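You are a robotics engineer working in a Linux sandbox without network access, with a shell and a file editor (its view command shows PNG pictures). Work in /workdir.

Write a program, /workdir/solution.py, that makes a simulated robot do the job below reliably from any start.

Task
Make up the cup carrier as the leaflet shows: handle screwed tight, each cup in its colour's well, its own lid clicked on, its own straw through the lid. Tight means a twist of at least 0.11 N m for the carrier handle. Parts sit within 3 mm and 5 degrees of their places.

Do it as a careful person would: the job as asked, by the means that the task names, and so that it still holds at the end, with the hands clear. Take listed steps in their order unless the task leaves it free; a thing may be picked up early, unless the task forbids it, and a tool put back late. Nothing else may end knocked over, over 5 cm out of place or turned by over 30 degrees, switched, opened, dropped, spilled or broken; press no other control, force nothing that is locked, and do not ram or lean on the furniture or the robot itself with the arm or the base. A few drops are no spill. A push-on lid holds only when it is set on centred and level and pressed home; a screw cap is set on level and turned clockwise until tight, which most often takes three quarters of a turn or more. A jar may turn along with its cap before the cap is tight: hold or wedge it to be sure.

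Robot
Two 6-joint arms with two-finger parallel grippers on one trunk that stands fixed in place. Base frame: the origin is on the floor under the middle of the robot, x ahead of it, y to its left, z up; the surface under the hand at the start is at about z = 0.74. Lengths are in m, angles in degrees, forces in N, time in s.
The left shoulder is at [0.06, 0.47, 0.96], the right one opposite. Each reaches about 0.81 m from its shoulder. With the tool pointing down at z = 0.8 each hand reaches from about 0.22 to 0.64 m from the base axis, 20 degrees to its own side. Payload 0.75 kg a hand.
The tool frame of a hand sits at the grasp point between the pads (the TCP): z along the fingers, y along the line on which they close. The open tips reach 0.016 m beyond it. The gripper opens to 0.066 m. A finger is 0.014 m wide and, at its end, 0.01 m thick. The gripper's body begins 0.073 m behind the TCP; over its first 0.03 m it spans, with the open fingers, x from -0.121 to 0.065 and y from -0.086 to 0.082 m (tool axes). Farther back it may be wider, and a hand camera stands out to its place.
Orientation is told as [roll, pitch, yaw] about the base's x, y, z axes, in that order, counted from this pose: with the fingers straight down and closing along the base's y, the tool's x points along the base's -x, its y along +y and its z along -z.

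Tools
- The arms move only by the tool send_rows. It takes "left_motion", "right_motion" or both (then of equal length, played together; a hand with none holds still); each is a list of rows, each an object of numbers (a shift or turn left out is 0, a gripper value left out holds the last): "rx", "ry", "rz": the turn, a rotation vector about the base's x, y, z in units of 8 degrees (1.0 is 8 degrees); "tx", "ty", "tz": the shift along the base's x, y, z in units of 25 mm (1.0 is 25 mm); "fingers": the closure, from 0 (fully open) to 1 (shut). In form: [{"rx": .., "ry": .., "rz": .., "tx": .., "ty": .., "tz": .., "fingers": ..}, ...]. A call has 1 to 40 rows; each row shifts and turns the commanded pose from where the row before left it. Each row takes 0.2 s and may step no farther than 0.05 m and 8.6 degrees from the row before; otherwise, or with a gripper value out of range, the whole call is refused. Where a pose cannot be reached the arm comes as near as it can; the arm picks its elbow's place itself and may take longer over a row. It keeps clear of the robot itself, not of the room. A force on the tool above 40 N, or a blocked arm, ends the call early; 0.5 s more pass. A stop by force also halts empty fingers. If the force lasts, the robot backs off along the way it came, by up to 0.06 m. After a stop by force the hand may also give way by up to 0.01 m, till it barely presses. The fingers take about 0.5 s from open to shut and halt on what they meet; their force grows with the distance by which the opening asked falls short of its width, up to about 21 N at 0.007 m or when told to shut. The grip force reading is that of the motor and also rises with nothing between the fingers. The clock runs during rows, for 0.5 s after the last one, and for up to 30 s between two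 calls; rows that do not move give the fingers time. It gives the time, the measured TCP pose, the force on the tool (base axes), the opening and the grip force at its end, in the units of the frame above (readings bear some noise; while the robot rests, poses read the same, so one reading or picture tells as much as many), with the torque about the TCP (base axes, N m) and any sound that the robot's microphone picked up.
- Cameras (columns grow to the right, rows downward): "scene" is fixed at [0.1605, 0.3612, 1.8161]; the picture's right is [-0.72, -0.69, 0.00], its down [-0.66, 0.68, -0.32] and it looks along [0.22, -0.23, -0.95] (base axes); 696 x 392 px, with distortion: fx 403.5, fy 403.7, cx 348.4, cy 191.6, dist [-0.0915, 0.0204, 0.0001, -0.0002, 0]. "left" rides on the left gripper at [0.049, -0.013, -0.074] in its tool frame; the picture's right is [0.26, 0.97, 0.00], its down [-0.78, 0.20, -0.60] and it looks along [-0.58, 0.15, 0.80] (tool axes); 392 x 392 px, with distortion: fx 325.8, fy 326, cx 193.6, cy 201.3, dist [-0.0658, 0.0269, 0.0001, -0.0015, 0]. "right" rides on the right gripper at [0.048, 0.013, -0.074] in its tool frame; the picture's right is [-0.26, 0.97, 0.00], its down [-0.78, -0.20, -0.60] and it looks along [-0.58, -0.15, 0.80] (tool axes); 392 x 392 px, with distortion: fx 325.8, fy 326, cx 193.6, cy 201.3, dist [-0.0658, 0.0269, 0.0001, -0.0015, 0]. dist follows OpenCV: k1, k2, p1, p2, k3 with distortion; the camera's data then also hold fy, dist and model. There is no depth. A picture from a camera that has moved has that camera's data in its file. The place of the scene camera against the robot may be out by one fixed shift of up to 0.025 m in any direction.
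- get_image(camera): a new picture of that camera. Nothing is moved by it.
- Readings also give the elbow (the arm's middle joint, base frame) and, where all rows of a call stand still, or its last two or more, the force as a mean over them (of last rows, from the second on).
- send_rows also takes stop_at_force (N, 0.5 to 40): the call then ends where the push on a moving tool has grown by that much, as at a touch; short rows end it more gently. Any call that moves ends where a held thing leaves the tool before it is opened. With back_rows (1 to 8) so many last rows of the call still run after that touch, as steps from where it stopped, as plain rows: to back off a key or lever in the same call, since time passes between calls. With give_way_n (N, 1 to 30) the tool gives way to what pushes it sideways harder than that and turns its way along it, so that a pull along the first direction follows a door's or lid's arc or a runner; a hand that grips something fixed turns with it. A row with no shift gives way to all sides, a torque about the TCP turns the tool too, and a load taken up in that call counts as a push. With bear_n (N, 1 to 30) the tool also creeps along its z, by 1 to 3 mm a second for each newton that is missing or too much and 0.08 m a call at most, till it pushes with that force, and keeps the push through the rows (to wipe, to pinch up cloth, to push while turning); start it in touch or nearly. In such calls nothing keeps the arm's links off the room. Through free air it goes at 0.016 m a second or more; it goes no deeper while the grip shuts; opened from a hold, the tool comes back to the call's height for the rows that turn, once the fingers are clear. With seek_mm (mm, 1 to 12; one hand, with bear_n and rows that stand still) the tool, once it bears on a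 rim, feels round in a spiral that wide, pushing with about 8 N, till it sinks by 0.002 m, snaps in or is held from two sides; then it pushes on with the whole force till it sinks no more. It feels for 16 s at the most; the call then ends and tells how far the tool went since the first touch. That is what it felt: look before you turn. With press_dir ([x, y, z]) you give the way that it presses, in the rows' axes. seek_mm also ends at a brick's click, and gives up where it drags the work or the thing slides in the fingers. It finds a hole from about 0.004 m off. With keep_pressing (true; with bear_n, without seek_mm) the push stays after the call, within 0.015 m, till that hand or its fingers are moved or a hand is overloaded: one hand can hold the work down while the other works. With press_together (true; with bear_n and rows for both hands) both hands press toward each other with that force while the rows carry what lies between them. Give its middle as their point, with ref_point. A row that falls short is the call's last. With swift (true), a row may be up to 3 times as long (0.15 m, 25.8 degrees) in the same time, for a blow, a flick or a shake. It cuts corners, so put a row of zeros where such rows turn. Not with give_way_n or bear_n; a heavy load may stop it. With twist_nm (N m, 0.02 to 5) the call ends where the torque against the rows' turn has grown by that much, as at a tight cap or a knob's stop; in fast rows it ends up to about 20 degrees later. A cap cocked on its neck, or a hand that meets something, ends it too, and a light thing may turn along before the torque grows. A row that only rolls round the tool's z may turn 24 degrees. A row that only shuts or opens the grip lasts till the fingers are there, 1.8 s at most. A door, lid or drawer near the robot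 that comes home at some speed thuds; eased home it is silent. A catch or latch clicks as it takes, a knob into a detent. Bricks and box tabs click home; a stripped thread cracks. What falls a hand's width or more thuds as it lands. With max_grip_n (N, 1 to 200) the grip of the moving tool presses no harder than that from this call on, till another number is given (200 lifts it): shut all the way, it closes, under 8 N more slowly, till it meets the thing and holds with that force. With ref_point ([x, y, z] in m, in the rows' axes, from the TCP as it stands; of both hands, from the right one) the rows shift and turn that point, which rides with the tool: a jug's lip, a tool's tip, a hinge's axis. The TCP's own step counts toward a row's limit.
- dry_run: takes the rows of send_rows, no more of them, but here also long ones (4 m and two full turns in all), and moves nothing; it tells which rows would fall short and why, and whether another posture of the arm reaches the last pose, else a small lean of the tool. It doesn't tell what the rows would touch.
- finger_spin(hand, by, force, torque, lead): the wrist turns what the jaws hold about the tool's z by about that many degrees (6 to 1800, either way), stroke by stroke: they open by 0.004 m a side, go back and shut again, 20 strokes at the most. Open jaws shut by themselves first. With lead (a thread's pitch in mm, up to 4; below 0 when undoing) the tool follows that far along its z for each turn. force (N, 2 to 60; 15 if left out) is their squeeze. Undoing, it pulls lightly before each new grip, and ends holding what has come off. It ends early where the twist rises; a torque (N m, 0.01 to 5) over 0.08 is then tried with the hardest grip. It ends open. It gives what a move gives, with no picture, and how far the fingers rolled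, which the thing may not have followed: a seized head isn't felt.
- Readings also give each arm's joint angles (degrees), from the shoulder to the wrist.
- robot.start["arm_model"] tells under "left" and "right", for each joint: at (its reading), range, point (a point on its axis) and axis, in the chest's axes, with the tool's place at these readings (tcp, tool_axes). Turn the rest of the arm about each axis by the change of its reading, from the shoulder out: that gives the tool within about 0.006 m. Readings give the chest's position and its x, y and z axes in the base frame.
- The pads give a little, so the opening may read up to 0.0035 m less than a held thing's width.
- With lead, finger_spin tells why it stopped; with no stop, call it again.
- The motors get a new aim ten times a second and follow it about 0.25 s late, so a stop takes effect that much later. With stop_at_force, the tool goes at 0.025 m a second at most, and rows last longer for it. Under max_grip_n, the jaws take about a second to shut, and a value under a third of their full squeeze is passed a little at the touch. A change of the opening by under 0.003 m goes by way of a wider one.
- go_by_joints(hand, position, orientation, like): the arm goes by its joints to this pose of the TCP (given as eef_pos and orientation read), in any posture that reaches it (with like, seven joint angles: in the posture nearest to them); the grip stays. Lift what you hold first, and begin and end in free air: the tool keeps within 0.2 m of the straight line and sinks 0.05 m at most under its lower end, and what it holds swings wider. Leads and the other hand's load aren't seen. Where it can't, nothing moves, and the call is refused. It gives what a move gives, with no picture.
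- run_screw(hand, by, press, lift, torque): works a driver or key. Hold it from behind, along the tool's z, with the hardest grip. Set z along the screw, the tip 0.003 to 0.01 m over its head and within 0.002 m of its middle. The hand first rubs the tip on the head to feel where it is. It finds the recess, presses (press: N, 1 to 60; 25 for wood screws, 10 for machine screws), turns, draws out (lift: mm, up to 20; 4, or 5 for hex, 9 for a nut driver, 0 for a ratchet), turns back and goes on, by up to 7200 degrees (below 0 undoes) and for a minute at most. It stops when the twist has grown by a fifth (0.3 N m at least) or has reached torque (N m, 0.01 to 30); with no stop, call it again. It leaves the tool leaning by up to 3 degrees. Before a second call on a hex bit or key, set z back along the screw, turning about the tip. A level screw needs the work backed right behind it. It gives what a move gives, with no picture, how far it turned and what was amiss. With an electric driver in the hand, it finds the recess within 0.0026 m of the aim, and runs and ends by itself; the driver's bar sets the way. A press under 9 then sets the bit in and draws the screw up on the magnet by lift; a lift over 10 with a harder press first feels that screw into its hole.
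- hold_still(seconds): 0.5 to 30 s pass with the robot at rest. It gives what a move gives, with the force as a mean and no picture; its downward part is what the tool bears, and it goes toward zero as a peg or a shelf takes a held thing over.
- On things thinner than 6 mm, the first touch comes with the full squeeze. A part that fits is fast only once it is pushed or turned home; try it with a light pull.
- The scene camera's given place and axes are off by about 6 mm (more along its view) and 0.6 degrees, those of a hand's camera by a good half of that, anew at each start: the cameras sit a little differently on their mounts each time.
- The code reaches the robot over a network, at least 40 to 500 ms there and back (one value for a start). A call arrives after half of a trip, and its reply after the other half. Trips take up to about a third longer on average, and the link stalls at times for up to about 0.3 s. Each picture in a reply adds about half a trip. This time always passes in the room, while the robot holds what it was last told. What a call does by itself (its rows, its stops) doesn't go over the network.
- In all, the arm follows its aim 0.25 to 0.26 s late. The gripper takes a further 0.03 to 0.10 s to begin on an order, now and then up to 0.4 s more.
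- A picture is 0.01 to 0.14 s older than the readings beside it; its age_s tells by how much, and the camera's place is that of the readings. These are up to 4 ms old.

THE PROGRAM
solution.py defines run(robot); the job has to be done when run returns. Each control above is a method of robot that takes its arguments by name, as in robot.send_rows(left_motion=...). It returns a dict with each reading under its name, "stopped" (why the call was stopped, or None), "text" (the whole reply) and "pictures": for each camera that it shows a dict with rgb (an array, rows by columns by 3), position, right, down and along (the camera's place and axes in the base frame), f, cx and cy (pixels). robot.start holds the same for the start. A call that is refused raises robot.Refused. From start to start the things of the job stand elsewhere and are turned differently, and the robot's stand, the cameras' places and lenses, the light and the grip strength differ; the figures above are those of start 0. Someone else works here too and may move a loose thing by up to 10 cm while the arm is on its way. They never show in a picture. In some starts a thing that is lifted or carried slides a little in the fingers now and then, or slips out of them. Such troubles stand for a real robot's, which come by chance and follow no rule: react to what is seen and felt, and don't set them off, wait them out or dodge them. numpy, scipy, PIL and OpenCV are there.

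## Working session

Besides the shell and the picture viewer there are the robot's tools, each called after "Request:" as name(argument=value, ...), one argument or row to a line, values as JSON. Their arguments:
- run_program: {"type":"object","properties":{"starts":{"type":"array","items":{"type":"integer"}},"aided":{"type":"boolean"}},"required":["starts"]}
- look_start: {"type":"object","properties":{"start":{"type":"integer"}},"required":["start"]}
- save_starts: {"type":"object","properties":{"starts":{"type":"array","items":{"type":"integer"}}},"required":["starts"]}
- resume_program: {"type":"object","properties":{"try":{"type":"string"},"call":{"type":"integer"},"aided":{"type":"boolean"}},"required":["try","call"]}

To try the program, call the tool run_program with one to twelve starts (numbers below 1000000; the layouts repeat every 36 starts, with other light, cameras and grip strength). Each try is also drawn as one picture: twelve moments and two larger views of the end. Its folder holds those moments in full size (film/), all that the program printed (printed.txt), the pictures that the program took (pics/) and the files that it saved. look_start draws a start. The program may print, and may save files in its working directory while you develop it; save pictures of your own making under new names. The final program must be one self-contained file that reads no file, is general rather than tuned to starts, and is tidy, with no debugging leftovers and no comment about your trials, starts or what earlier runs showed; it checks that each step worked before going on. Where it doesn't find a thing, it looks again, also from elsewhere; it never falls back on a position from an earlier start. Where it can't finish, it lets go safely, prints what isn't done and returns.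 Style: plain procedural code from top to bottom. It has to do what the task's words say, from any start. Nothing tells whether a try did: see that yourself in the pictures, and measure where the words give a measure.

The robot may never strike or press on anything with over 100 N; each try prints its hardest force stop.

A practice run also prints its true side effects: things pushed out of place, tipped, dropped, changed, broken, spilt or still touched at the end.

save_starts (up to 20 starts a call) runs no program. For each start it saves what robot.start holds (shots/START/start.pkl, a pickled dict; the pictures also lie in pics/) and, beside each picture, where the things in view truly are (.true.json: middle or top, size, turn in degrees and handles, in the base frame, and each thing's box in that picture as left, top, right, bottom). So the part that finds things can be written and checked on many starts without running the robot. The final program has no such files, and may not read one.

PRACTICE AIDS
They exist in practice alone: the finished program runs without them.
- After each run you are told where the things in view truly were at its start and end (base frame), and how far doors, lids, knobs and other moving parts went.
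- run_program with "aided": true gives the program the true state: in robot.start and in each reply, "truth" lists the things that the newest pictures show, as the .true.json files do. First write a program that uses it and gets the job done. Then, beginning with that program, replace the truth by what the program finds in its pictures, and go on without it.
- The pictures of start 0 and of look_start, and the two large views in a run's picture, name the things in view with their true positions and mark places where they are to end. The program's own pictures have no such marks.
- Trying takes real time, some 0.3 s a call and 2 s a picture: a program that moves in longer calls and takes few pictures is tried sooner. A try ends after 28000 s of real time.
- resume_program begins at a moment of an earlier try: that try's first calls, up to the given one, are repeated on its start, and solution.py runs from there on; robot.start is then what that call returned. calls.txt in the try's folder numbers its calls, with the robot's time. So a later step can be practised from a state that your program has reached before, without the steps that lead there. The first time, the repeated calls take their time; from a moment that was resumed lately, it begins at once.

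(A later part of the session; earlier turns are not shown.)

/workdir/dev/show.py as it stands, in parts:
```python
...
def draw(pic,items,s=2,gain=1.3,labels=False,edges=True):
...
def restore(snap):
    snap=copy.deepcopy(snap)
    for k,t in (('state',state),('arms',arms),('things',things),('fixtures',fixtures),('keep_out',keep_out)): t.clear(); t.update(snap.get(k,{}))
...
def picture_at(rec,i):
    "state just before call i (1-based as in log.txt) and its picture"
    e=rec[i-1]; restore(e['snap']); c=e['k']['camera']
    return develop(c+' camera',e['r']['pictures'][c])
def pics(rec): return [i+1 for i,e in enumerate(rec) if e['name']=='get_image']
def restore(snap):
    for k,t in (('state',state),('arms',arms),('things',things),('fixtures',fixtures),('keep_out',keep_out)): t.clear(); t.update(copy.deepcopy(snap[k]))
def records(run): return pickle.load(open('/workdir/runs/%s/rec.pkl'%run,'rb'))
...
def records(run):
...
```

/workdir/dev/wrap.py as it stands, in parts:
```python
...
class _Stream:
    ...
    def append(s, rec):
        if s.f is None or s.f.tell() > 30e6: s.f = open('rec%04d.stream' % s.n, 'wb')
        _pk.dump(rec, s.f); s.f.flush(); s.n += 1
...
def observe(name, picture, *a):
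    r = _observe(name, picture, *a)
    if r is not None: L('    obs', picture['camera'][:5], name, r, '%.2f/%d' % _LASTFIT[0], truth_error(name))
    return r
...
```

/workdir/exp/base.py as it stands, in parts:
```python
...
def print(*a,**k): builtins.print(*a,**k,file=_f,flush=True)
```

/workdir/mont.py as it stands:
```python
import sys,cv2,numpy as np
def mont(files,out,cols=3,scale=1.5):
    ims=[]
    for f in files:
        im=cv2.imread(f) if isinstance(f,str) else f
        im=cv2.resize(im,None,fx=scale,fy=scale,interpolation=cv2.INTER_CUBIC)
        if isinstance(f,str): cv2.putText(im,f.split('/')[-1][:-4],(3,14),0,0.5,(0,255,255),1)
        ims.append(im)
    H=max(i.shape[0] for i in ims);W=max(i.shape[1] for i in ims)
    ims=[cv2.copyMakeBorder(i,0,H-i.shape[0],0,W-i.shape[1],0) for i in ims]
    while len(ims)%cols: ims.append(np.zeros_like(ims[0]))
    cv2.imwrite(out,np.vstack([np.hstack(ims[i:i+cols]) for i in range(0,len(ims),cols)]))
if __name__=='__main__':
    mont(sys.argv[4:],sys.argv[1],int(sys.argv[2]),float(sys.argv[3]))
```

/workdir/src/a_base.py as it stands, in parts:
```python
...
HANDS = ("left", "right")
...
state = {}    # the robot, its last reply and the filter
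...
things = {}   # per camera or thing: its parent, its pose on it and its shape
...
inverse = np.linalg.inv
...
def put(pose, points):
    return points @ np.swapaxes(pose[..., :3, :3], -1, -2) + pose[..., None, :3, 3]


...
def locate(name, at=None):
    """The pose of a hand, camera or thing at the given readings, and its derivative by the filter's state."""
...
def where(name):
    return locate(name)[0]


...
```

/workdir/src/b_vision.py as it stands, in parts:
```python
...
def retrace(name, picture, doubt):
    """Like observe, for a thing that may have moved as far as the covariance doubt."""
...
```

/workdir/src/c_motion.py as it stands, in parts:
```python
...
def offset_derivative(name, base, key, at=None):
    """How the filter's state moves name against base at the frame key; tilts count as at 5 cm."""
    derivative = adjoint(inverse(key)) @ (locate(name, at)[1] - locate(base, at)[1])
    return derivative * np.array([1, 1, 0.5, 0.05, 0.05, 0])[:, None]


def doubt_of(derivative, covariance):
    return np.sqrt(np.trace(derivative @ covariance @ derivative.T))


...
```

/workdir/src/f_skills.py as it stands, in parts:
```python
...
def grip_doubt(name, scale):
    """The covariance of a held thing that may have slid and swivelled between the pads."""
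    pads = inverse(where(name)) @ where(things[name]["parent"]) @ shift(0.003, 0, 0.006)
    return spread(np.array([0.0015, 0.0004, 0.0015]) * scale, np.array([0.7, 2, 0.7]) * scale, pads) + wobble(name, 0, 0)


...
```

View /workdir/v/a.png

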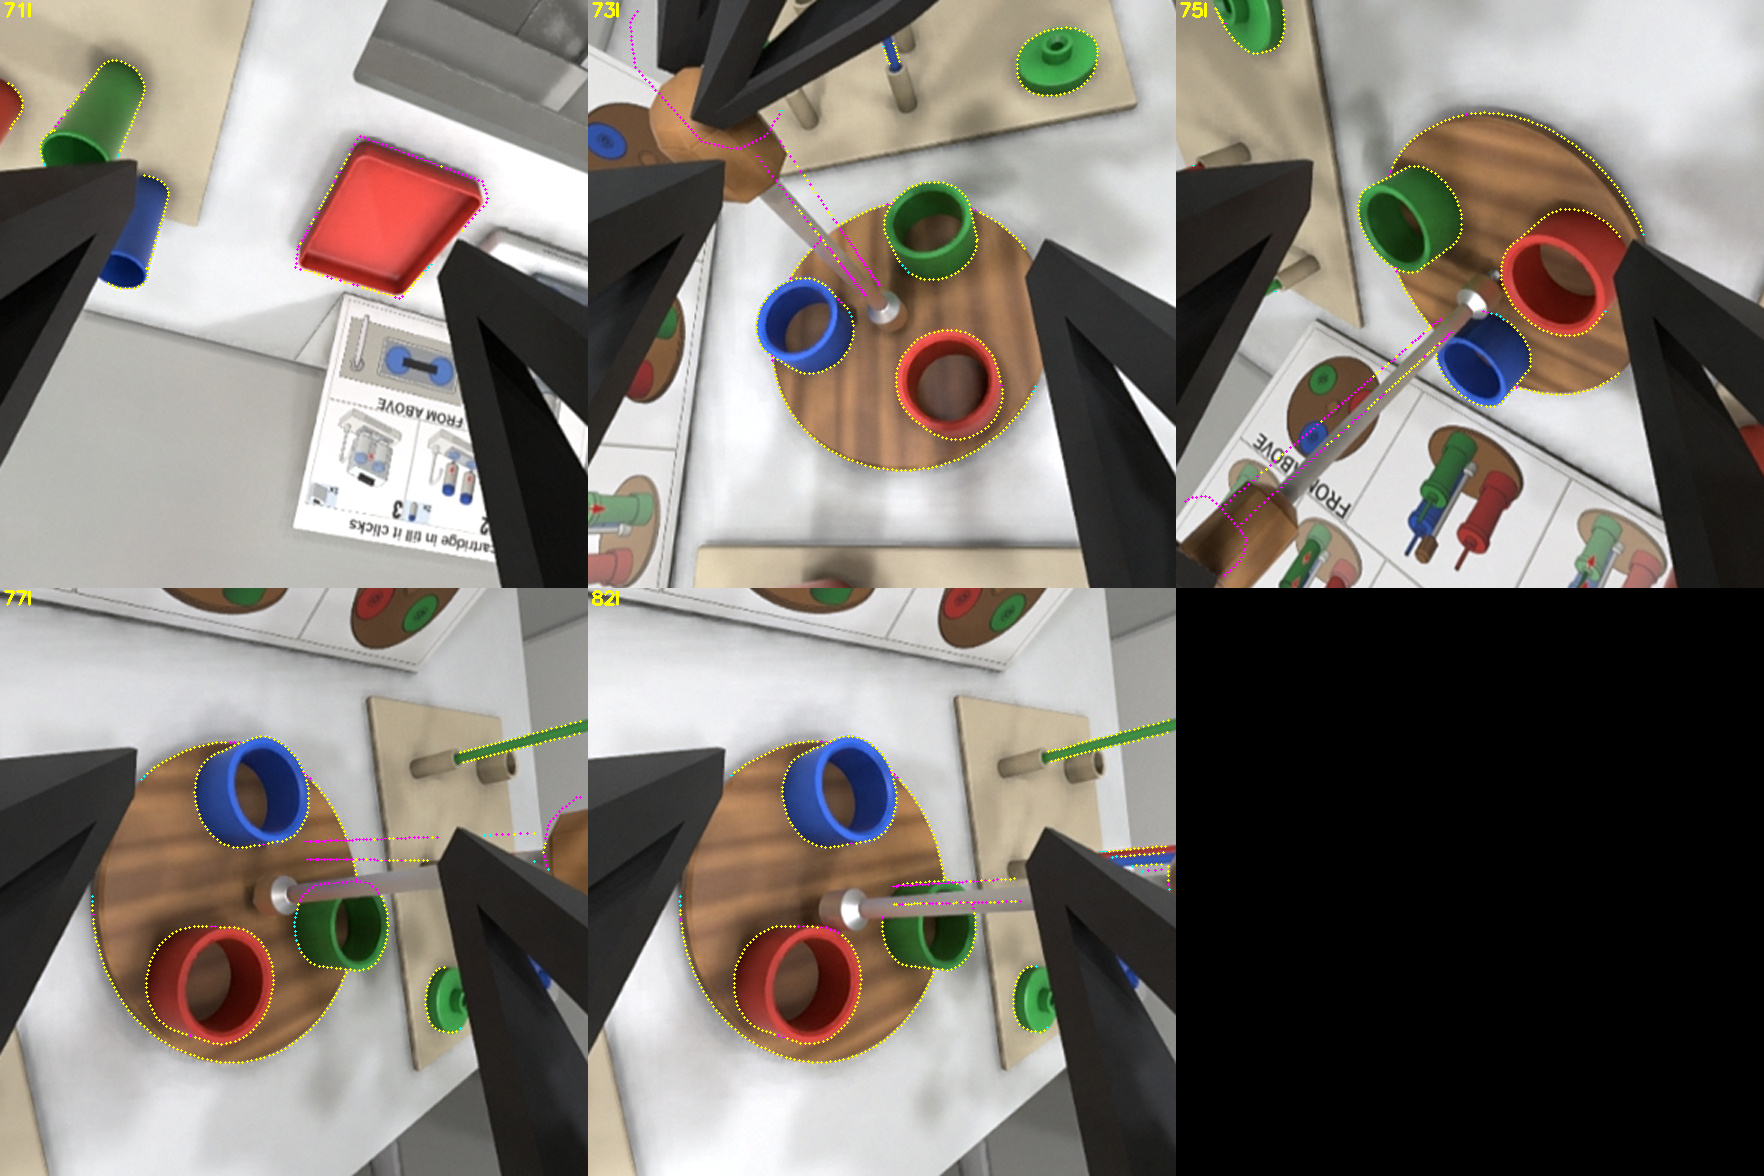

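```bash
cd /workdir && cat src/a_base.py | sed -n '150,363p'
```

```text
                     np.arctan2(bend * rest[..., 1, 2], bend * rest[..., 0, 2]),
                     bend * np.arccos(np.clip(rest[..., 2, 2], -1, 1)),
                     np.arctan2(bend * rest[..., 2, 1], -bend * rest[..., 2, 0])], -1)


def within_limits(hand, q):
    reading = q - state["x"][SLOTS[hand]][:6]
    return ((reading > LOWEST) & (reading < HIGHEST)).all(-1)


# ---------------------------------------------------------------- shapes

def round_part(label, profile, x=0.0, y=0.0, sides=64):
    """A convex part turned from a profile of (height, radius)."""
    angles = (np.arange(sides) + 0.5) * 2 * np.pi / sides
    points = np.array([[x + r * np.cos(a), y + r * np.sin(a), z] for z, r in profile for a in angles])
    radius, low, high = max(r for _, r in profile), profile[0][0], profile[-1][0]
    return dict(label=label, points=points, centre=shift(x, y, (low + high) / 2),
                size=np.array([radius, radius, (high - low) / 2, radius]))


def box_part(label, length, width, height):
    half = np.array([length, width, height]) / 2
    corners = np.array([[x, y, z] for z in (0, 2) for x in (-1, 1) for y in (-1, 1)])
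    return dict(label=label, points=corners * half, centre=shift(z=half[2]), size=np.r_[half, length + width])


def block(x, y, top):
    """A solid that fills the ranges x and y from the floor up to top."""
    return shift(np.mean(x), np.mean(y)), [box_part(DARK, np.ptp(x), np.ptp(y), top)]


BOARD = 0.008       # the thickness of the boards on the table
PLATE = 0.0135      # the carrier's thickness
WELL_TOP = 0.046
STUD_TOP = 0.028
CUP = 0.118
LID = 0.022
LID_PLATE = 0.011   # the lid's height without its boss
TURNED_OVER = shift(z=LID_PLATE) @ turn(0, np.pi)
STRAW = 0.175
SOCKET = 0.048      # the height of the sockets in which the straws stand
KNOB = 0.18         # the height of the knob's middle on the handle
WELLS = {colour: 0.0625 * np.array([np.cos(angle * DEG), np.sin(angle * DEG)])
         for colour, angle in zip(COLOURS, (-150, -30, 90))}

# The corners of a finger in the tool's frame, when shut.
FINGER = np.array([[x, y, 0.0157] for x in (-0.0012, 0.0088) for y in (0, 0.00175)]
                  + [[x, y, -0.04] for x in (-0.0204, 0.02) for y in (0.0052, 0.0258)])

SHAPES = {
    "open fingers": [dict(box_part(RUBBER, 0.001, 0.001, 0.001), points=(FINGER + [0, OPEN / 2, 0]) * [1, side, 1]) for side in (1, -1)],
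    "carrier": [round_part(WOOD, [(0, 0.0957), (0.002, 0.097), (PLATE, 0.097)])]
    + [round_part(LABELS[c], [(PLATE, 0.029), (WELL_TOP, 0.029)], *WELLS[c]) for c in COLOURS],
    "handle": [round_part(WOOD, [(0.16, 0.0123), (0.165, 0.0162), (0.195, 0.0162), (0.2, 0.0123)], sides=8),
               round_part(DARK, [(0, 0.01), (0.02, 0.01)]),    # the foot mirrors its surroundings and shows no outline
               round_part(PLAIN, [(0.015, 0.005), (0.166, 0.005)])],
    "tray": [box_part(RED, 0.17, 0.14, 0.03)],
}
SOCKETS = {"red": (0.01, 0.005), "green": (0.1, 0.07), "blue": (0.01, 0.075), "handle": (0.1, -0.05)}
RACK = [round_part(PLAIN, [(0, radius), (SOCKET, radius)], *place) for radius, place in zip((0.007, 0.007, 0.007, 0.015), SOCKETS.values())]
for colour, label in LABELS.items():
    SHAPES[colour + " cup"] = [round_part(label, [(0, 0.0202), (0.113, 0.0245)]),
                               round_part(label, [(0.113, 0.0252), (0.1155, 0.026), (CUP, 0.0252)])]
    SHAPES[colour + " lid"] = [round_part(label, [(0, 0.0289), (0.005, 0.0294), (LID_PLATE, 0.029)]),
                               round_part(label, [(LID_PLATE, 0.011), (LID, 0.011)])]
    SHAPES[colour + " straw"] = [round_part(label, [(0, 0.004), (STRAW, 0.004)], sides=32)]


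def kind(name):
    return name.split()[-1]


def wobble(name, metres, degrees):
    """The covariance of a thing that may have moved about its middle.

    The carrier stays flat on the table, and the facets of the handle's knob may face any way.
    """
    if name == "carrier":
        return spread(np.array([metres, metres, 0.0003]), np.array([0.1, 0.1, degrees]))
    return spread(metres, np.array([degrees, degrees, 15 if name == "handle" else degrees]), SHAPES[name][0]["centre"])


def solids(placed):
    """Stacks the parts of {name: (pose, parts)}; each part counts as a box cut by a cylinder."""
    rows = [(name, index, pose @ part["centre"], part["size"], part["label"])
            for name, (pose, parts) in placed.items() for index, part in enumerate(parts)]
    names, indices, poses, sizes, labels = (np.array(column) for column in zip(*rows))
    return dict(name=names, index=indices, into=inverse(poses), size=sizes, label=labels)


def distances(bodies, points):
    """The signed distance of each point (columns) from each solid (rows)."""
    into = bodies["into"].astype(np.float32)
    x, y, z = np.abs(into[:, :3, :3] @ points.T.astype(np.float32) + into[:, :3, 3:]).transpose(1, 0, 2)
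    half_x, half_y, half_z, radius = bodies["size"].T[:, :, None].astype(np.float32)
    across = np.maximum(np.maximum(x - half_x, y - half_y), np.sqrt(x * x + y * y) - radius)
    along = z - half_z
    return np.sqrt(np.maximum(across, 0) ** 2 + np.maximum(along, 0) ** 2) + np.minimum(np.maximum(across, along), 0)


def ray_hits(bodies, eye, points, margin):
    """Where the rays from eye enter each solid: 1 at the point, infinite where they miss."""
    start = put(bodies["into"], eye[None])
    way = put(bodies["into"], points) - start + 1e-12
    size = bodies["size"][:, None] + margin
    reach = size[..., :3] * np.sign(way)
    a, b = (way[..., :2] ** 2).sum(-1), (way * start)[..., :2].sum(-1)
    square = b * b - a * ((start[..., :2] ** 2).sum(-1) - size[..., 3] ** 2)
    root = np.sqrt(np.maximum(square, 0))
    enter = np.maximum(((-reach - start) / way).max(-1), (-b - root) / a)
    leave = np.minimum(((reach - start) / way).min(-1), (-b + root) / a)
    return np.where((square > 0) & (enter < leave) & (leave > 0), enter, np.inf)


# ---------------------------------------------------------------- the filter

CAMERAS = ("left camera", "right camera", "scene camera")
SLOTS = {hand: slice(18 * k, 18 * k + 18) for k, hand in enumerate(HANDS)}
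SLOTS.update({name: slice(36 + 6 * k, 42 + 6 * k) for k, name in enumerate(CAMERAS + tuple(SHAPES))})
STATES = 36 + 6 * (len(CAMERAS) + len(SHAPES))

# An arm's true angles: its readings + a fixed offset + sag under its weight + slack that comes and goes.
OFFSET = np.array([2, 2, 2, 4, 4, 4]) * DEG
SAG = np.array([0.01, 0.1, 0.1, 0.5, 0.5, 0.01]) * DEG
SLACK = np.array([0.04, 0.04, 0.04, 0.08, 0.08, 0.08]) * DEG


def joint_error(hand, reading):
    offset, sag, slack = state["x"][SLOTS[hand]].reshape(3, 6)
    return offset + sag * moments(links(hand, reading)) + slack


def joints(hand):
    """The arm's true joint angles now."""
    return arms[hand]["reading"] + joint_error(hand, arms[hand]["reading"])


def readings():
    return {hand: arms[hand]["reading"] for hand in HANDS}


def locate(name, at=None):
    """The pose of a hand, camera or thing at the given readings, and its derivative by the filter's state."""
    derivative = np.zeros((6, STATES))
    if name is None:
        return np.eye(4), derivative
    if name in HANDS:
        reading = (at or readings())[name]
        frames = links(name, reading + joint_error(name, reading))
        motions = screws(frames)
        derivative[:, SLOTS[name]] = np.c_[motions, motions * moments(frames), motions]
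        return frames[6], derivative
    parent, derivative = locate(things[name]["parent"], at)
    pose = parent @ things[name]["base"] @ twist(state["x"][SLOTS[name]])
    derivative[:, SLOTS[name]] = adjoint(pose)
    return pose, derivative


def where(name):
    return locate(name)[0]


def attach(name, parent, pose, doubt):
    """From now on name, which is at pose within the covariance doubt, rides on parent."""
    things[name] = dict(parent=parent, base=inverse(where(parent)) @ pose)
    slot = SLOTS[name]
    state["x"][slot] = state["P"][slot] = state["P"][:, slot] = 0
    loosen(name, doubt)


def loosen(name, doubt):
    state["P"][SLOTS[name], SLOTS[name]] += doubt


def fade_slack(hand, moved):
    kept = 0.95 * np.exp(-moved / 0.7)
    slot = slice(SLOTS[hand].start + 12, SLOTS[hand].stop)
    state["x"][slot] *= kept
    state["P"][slot] *= kept
    state["P"][:, slot] *= kept
    state["P"][slot, slot] += np.diag(SLACK ** 2) * (1 - kept ** 2)


def gain(covariance, derivative, noise):
    """The Kalman gain, and the covariance of the surprise."""
    expected = derivative @ covariance @ derivative.T + noise
    return np.linalg.solve(expected, derivative @ covariance).T, expected


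def feed(derivative, surprise, noise):
    """Updates the filter with a measurement."""
    weights, expected = gain(state["P"], derivative, noise)
    state["x"] += weights @ surprise
    state["P"] -= weights @ expected @ weights.T
    for name in present():    # the state holds only small motions
        things[name]["base"] = things[name]["base"] @ twist(state["x"][SLOTS[name]])
        state["x"][SLOTS[name]] = 0


def align(name, pose, metres, degrees):
    """Tells the filter that a thing is at pose, within these doubts along the thing's axes."""
    now, derivative = locate(name)
    feed(adjoint(inverse(now)) @ derivative, untwist(inverse(now) @ pose), spread(metres, degrees))


def present():
    return [name for name in SHAPES if name in things]


def surroundings(skip=(), more=None):
    """All known things and fixtures, and any more that are given, as solids."""
    placed = {name: (where(name), SHAPES[name]) for name in present()} | fixtures | (more or {})
    return solids({name: entry for name, entry in placed.items() if name not in skip})
```

```bash
cd /workdir/dev && cat > t60.py <<'E'
from show import *
run=sys.argv[1]; rec=records(run); ims=[]
for i in map(int,sys.argv[2:]):
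    pic=picture_at(rec,i); observe('carrier',pic)
    v=retrace('handle',pic,grip_doubt('handle',8)); pic['pose']=locate(pic['camera'],pic['at'])[0]
    h=things['handle']['parent']
    T=inverse(where(h))@where('handle') if h in HANDS else np.eye(4)
    print(i,v,'foot',where('handle')[:3,3]*1e3,'knob in tool',put(T,np.array([[0,0,.18]]))*1e3,'axis',T[:3,2])
    im=draw(pic,[(n,where(n)) for n in ('carrier','handle')],2); cv2.putText(im,str(i),(3,16),0,.6,(0,255,255),2); ims.append(im)
mont(ims,'/workdir/v/a.png',2,1)
E
python3 t60.py 031_start96 73 75 77 82
```

```text
73 True foot [503.984  80.558 767.876] knob in tool [[-11.785   1.302  25.702]] axis [ 0.892 -0.039 -0.45 ]
75 None foot [499.335  87.217 788.456] knob in tool [[ 0.948 -0.     5.446]] axis [ 0.866 -0.    -0.501]
77 True foot [496.73   58.468 773.518] knob in tool [[-10.15    0.928  23.744]] axis [ 0.927 -0.123 -0.355]
82 None foot [498.368  84.914 777.236] knob in tool [[-10.864   1.821  23.599]] axis [ 0.928 -0.126 -0.351]
```

View /workdir/v/a.png

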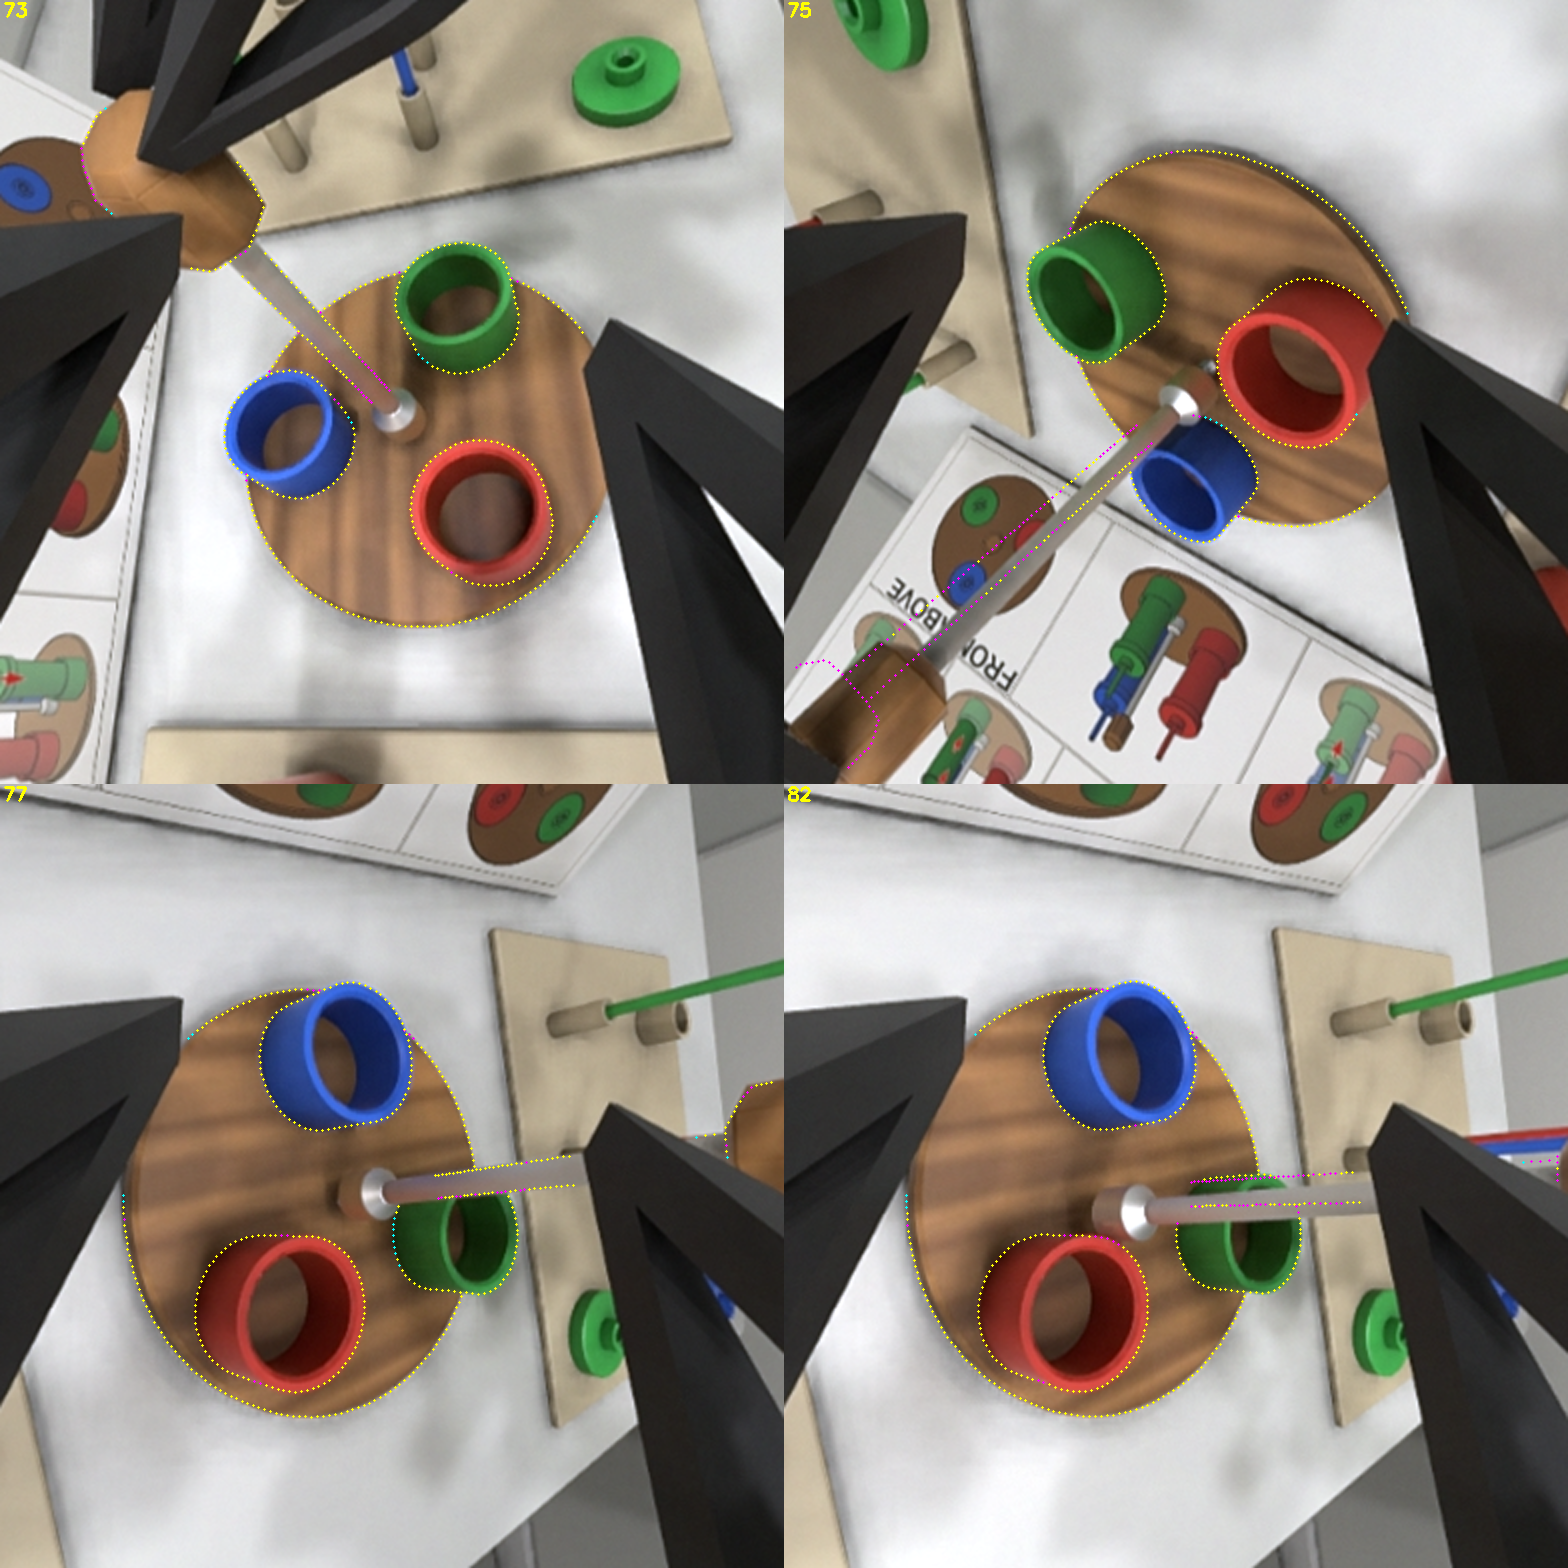

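```bash
cd /workdir/dev && grep -n "obs.* handle" ../runs/031_start87/log.txt | awk -F'[][ ]+' '$2>=155 && $2<=170 || $2>=300 && $2<=362' | cut -c1-150; cat > t61.py <<'E'
from show import *
rec=records('031_start96')
for i in (73,75,77,82):
    restore(rec[i-1]['snap'])
    print(i,'doubt before',doubt_of(offset_derivative('handle','carrier',where('handle')),state['P'])*1e3)
E
python3 t61.py; python3 t60.py 031_start87 160 163 356 360
```

```text
367:[160 767s]     obs left  handle True 0.92/21 [444.2 174.  852.7] err [ 4.2  0.  -1.3] tilt 0.2/0 yaw 135.0 age 0
371:[163 773s]     obs left  handle True 0.71/49 [454.9 144.8 853.9] err [ 14.9 -29.2  -0.1] tilt 20.3/0 yaw 135.0 age 0
627:[305 1256s]     obs right handle True 0.88/75 [436.  182.1 855.4] err [-2.   9.1  1.4] tilt 1.4/0 yaw 69.0 age 0
657:[323 1337s]     obs right handle True 0.80/88 [441.6 182.7 853.5] err [ 3.6  9.7 -0.5] tilt 0.9/0 yaw 69.0 age 0
675:[330 1356s]     obs right handle True 0.80/83 [441.5 184.2 853.4] err [ 3.5 11.2 -0.6] tilt 1.1/0 yaw 69.0 age 0
706:[349 1453s]     obs left  handle False 0.31/73 [442.1 184.3 853.2] err [ 4.1 11.3 -0.8] tilt 1.3/0 yaw 69.0 age 0
725:[356 1471s]     obs left  handle False 0.25/73 [441.9 183.7 853.3] err [ 3.9 10.7 -0.7] tilt 1.3/0 yaw 69.0 age 0
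743:[360 1493s]     obs left  handle False 0.03/37 [441.6 185.  853.1] err [ 3.6 12.  -0.9] tilt 1.1/0 yaw 69.0 age 0
73 doubt before 12.953867359342208
75 doubt before 12.95565753952373
77 doubt before 7.380706030725304
82 doubt before 10.923407569243347
160 True foot [444.255 173.782 752.728] knob in tool [[  0.   0. 180.]] axis [0. 0. 1.]
163 True foot [445.394 167.676 755.831] knob in tool [[  0.   0. 180.]] axis [0. 0. 1.]
356 True foot [442.398 172.106 755.49 ] knob in tool [[  0.   0. 180.]] axis [0. 0. 1.]
360 False foot [440.703 186.157 753.102] knob in tool [[  0.   0. 180.]] axis [0. 0. 1.]
```

View /workdir/v/a.png

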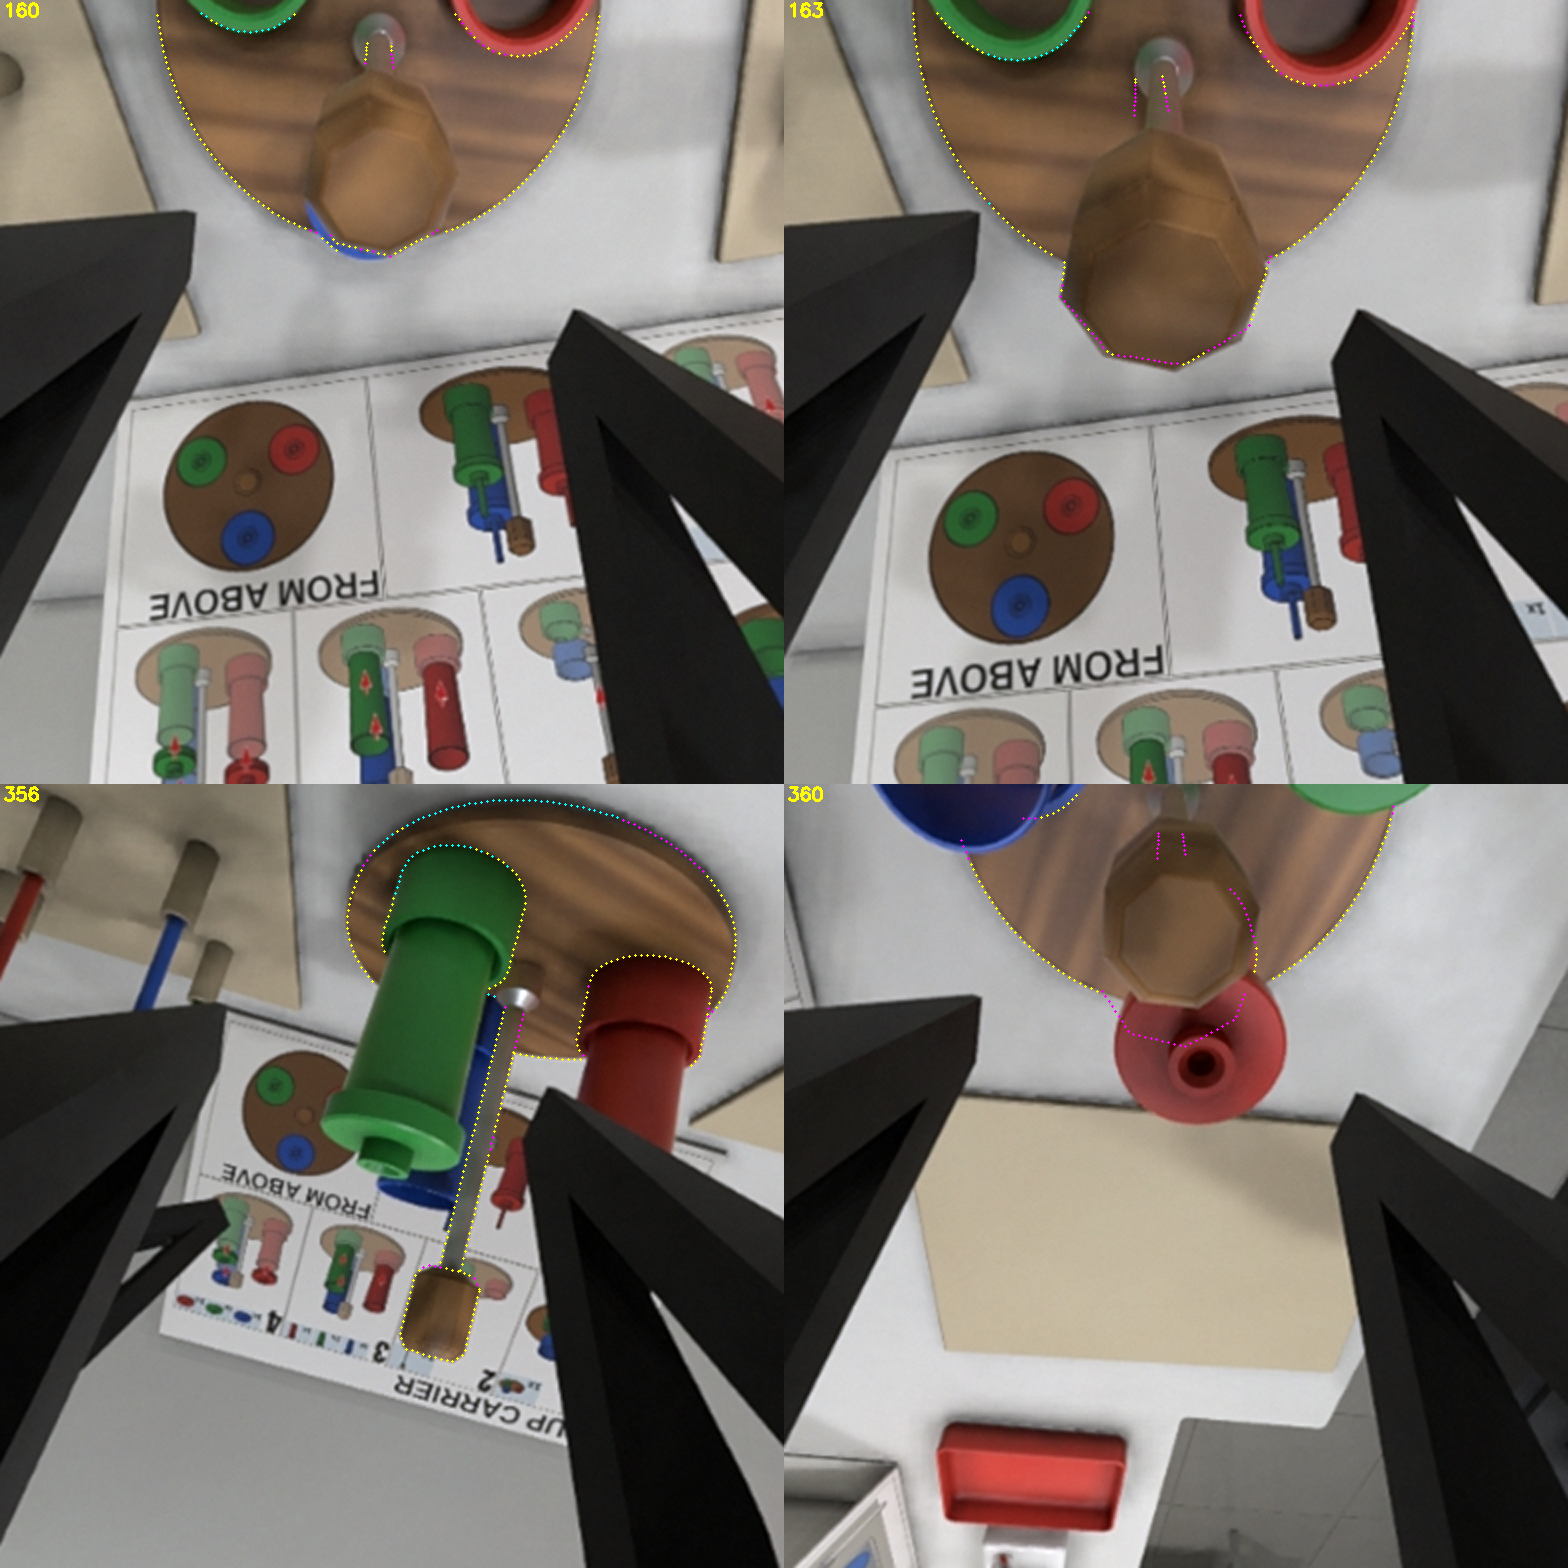

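```bash
cd /workdir/dev && cat > t62.py <<'E'
from show import *
import re,glob
for d in sorted(glob.glob('/workdir/runs/031_*')):
    run=d.split('/')[-1]; rec=records(run); out=[]
    P=pics(rec)
    for line in open(d+'/log.txt'):
        m=re.match(r'\[(\d+) .*== hover (.*?) in (.*?):',line)
        if m:
            i=max(p for p in P if p<=int(m[1])); restore(rec[i-1]['snap'])
            out.append('%s%.1f'%(m[2].split()[-1][0],doubt_of(offset_derivative(m[2],m[3],where(m[2])),state['P'])*1e3))
    print(run,' '.join(out)); del rec
E
python3 t62.py; cat ../src/c_motion.py | sed -n '235,335p'
```

```text
031_start100 h0.7 c1.1 c0.6 c0.6 l0.8 l0.7 l0.8 s0.7 s0.7 s0.8
031_start105 h0.8 h0.9 c0.6 c0.7 c0.7 l0.8 l0.7 l0.8 s0.8 s1.0 s0.7
031_start107 h0.7 c0.6 c0.6 c0.7 l0.8 l0.9 l0.7 s1.0 s0.8 s0.8
031_start2032 h0.8 h0.8 c0.8 c0.7 c0.7 l0.7 l0.8 l0.8 s0.8 s0.8 s0.8
031_start80 h0.7 c0.5 c0.7 c0.7 l0.7 l0.8 l0.8 s0.7 s0.8 s0.7
031_start87 h0.7 c0.7 c0.6 c0.6 l0.7 l0.7 l0.8 s1.1 s0.7 s0.7
031_start89 h0.6 c0.8 c0.7 c0.8 l0.8 l0.8 l0.7 s0.9 s0.7 s0.8
031_start94 h0.6 c0.5 c0.6 c0.7 l0.8 l0.8 l0.8 s0.7 s0.9 s0.8
031_start95 h0.9 c0.6 c0.9 c1.0 l0.7 l0.9 l0.7 s0.9 s0.8 s0.8
031_start96 h10.9 h0.6 c0.5 c0.7 c0.6 l0.8 l0.7 l0.8 s1.0 s0.9 s0.6
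031_start97 h0.6 c0.7 c0.7 c0.6 l0.7 l0.9 l0.9 s0.8 s0.7 s0.8
031_start99 h0.7 c0.7 c0.9 c0.8 l0.8 l0.9 l0.8 s0.8 s0.6 s0.7
        if joined:
            break
        tree, opposite = trees[attempt % 2], trees[1 - attempt % 2]
        raised = np.array([0, -0.2, -0.2, 0, 0, 0]) + chance.normal(0, 0.2 + min(attempt / 150, 0.6), 6) * [0.6, 0.6, 0.6, 1, 1, 1]
        middle = ends[attempt % 2] + (ends[1 - attempt % 2] - ends[attempt % 2]) * chance.random() ** 2
        offset = state["x"][SLOTS[hand]][:6]
        grow(tree, np.clip(middle + raised, LOWEST + offset, HIGHEST + offset))
        joined = grow(opposite, tree[-1][-1])
    if not joined:
        raise Setback(f"no clear way for the {hand} arm")
    path = trees[0][-1][:-1] + trees[1][-1][::-1]
    for _ in range(25 if len(path) > 2 else 0):
        first, second = np.sort(chance.choice(len(path) - 1, 2, replace=False))
        cut = [path[k] + (path[k + 1] - path[k]) * chance.random() for k in (first, second)]
        if advance(*cut)[1]:
            path = path[:first + 1] + cut + path[second + 1:]
    corners = [path[0]]
    while len(path) > 1:
        path = path[next((k for k in range(len(path) - 1, 1, -1) if advance(path[0], path[k])[1]), 1):]
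        corners.append(path[0])
    return corners


def travel(hand, goal):
    """Takes the arm to true joint angles, round whatever is in the way."""
    for _ in range(3):
        if not arms[hand]["in_step"]:
            restate_command(hand)
        corners, path = route(hand, goal), []
        for start, end in zip(corners, corners[1:]):
            poses = tool(hand, np.linspace(start, end, 11))
            steps = np.array([untwist(step) for step in inverse(poses[:-1]) @ poses[1:]])
            rows = max(norm(steps[:, :3]).max() / 0.035, norm(steps[:, 3:]).max() / (7.5 * DEG), np.abs(end - start).max() / (100 * DEG))
            path += list(start + eased(int(10 * rows) + 3)[:, None] * (end - start))
        follow(hand, path)
        if np.abs(joints(hand) - goal).max() < 5 * DEG:
            return
    raise Setback(f"the {hand} arm does not get to its goal")


def park(hand):
    """Moves an arm up and to its own side."""
    goal = np.array([5, -35, 115, 0, 85, 0]) * DEG
    if norm((joints(hand) - goal) * LEVERS) > 0.05:
        travel(hand, goal)


# ---------------------------------------------------------------- choosing views

def offset_derivative(name, base, key, at=None):
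    """How the filter's state moves name against base at the frame key; tilts count as at 5 cm."""
    derivative = adjoint(inverse(key)) @ (locate(name, at)[1] - locate(base, at)[1])
    return derivative * np.array([1, 1, 0.5, 0.05, 0.05, 0])[:, None]


def doubt_of(derivative, covariance):
    return np.sqrt(np.trace(derivative @ covariance @ derivative.T))


def foresee(hand, q, names):
    """The filter's covariance as a picture of these things from the joint angles q would leave it."""
    picture = bare_picture(hand + " camera", readings() | {hand: q - joint_error(hand, q)})
    eye_derivative, covariance = locate(picture["camera"], picture["at"])[1], state["P"]
    for name in names:
        pose, derivative = locate(name, picture["at"])
        points, normals, labels = outline(name, pose, picture, surroundings([name]))
        weights = np.where(labels == PLAIN, 0.2, 0.6)
        if weights.sum() > 12:
            moves = edge_derivative(picture, pose, points, normals)
            matrix, _ = condense(moves, normals, 0 * weights, weights, nearness(name, pose, [picture]))
            weights, expected = gain(covariance, matrix @ adjoint(inverse(pose)) @ (derivative - eye_derivative),
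                                     np.eye(6) + matrix @ SHAPE_NOISE @ matrix.T)
            covariance = covariance - weights @ expected @ weights.T
    return covariance


def viewpoints(hand, target, near, far, count=1500):
    """Clear joint angles from which the hand's camera faces target, the handiest first."""
    ways = unit(chance.normal(size=(count, 3)))
    ways[:, 2] = np.abs(ways[:, 2])
    eyes = pointing(-ways, target + ways * chance.uniform(near, far, (count, 1))) @ turn(2, chance.uniform(0, 2 * np.pi, count))
    q = joints_for(hand, eyes @ inverse(things[hand + " camera"]["base"]), 1)
    q = q[within_limits(hand, q) & (q[:, 4] > 15 * DEG) & (np.abs(q[:, 3]) < 120 * DEG)]
    q = q[room(hand, q, obstacles(hand)) > WIDE] if len(q) else q
    return q[np.argsort(norm((q - joints(hand)) * LEVERS))]


def go_to_view(hand, target, names, derivative, near=0.13, far=0.35):
    """Takes the hand's camera to where seeing these things tells most about derivative. False if nowhere."""
    views = viewpoints(hand, target, near, far)
    if len(views) < 15:
        views = np.vstack([viewpoints(hand, target, near, far, 4000), viewpoints(hand, target, far, far + 0.12, 500)])
    views = views[np.unique((np.linspace(0, 0.99, 36) ** 2 * len(views)).astype(int))] if len(views) else views
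    costs = [doubt_of(derivative, foresee(hand, q, names)) * (1 + 0.3 * norm((q - joints(hand)) * LEVERS)) for q in views]
    for best in np.argsort(costs)[:3]:
        try:
            travel(hand, views[best])
            return True
        except Setback:
            continue
    return False
```

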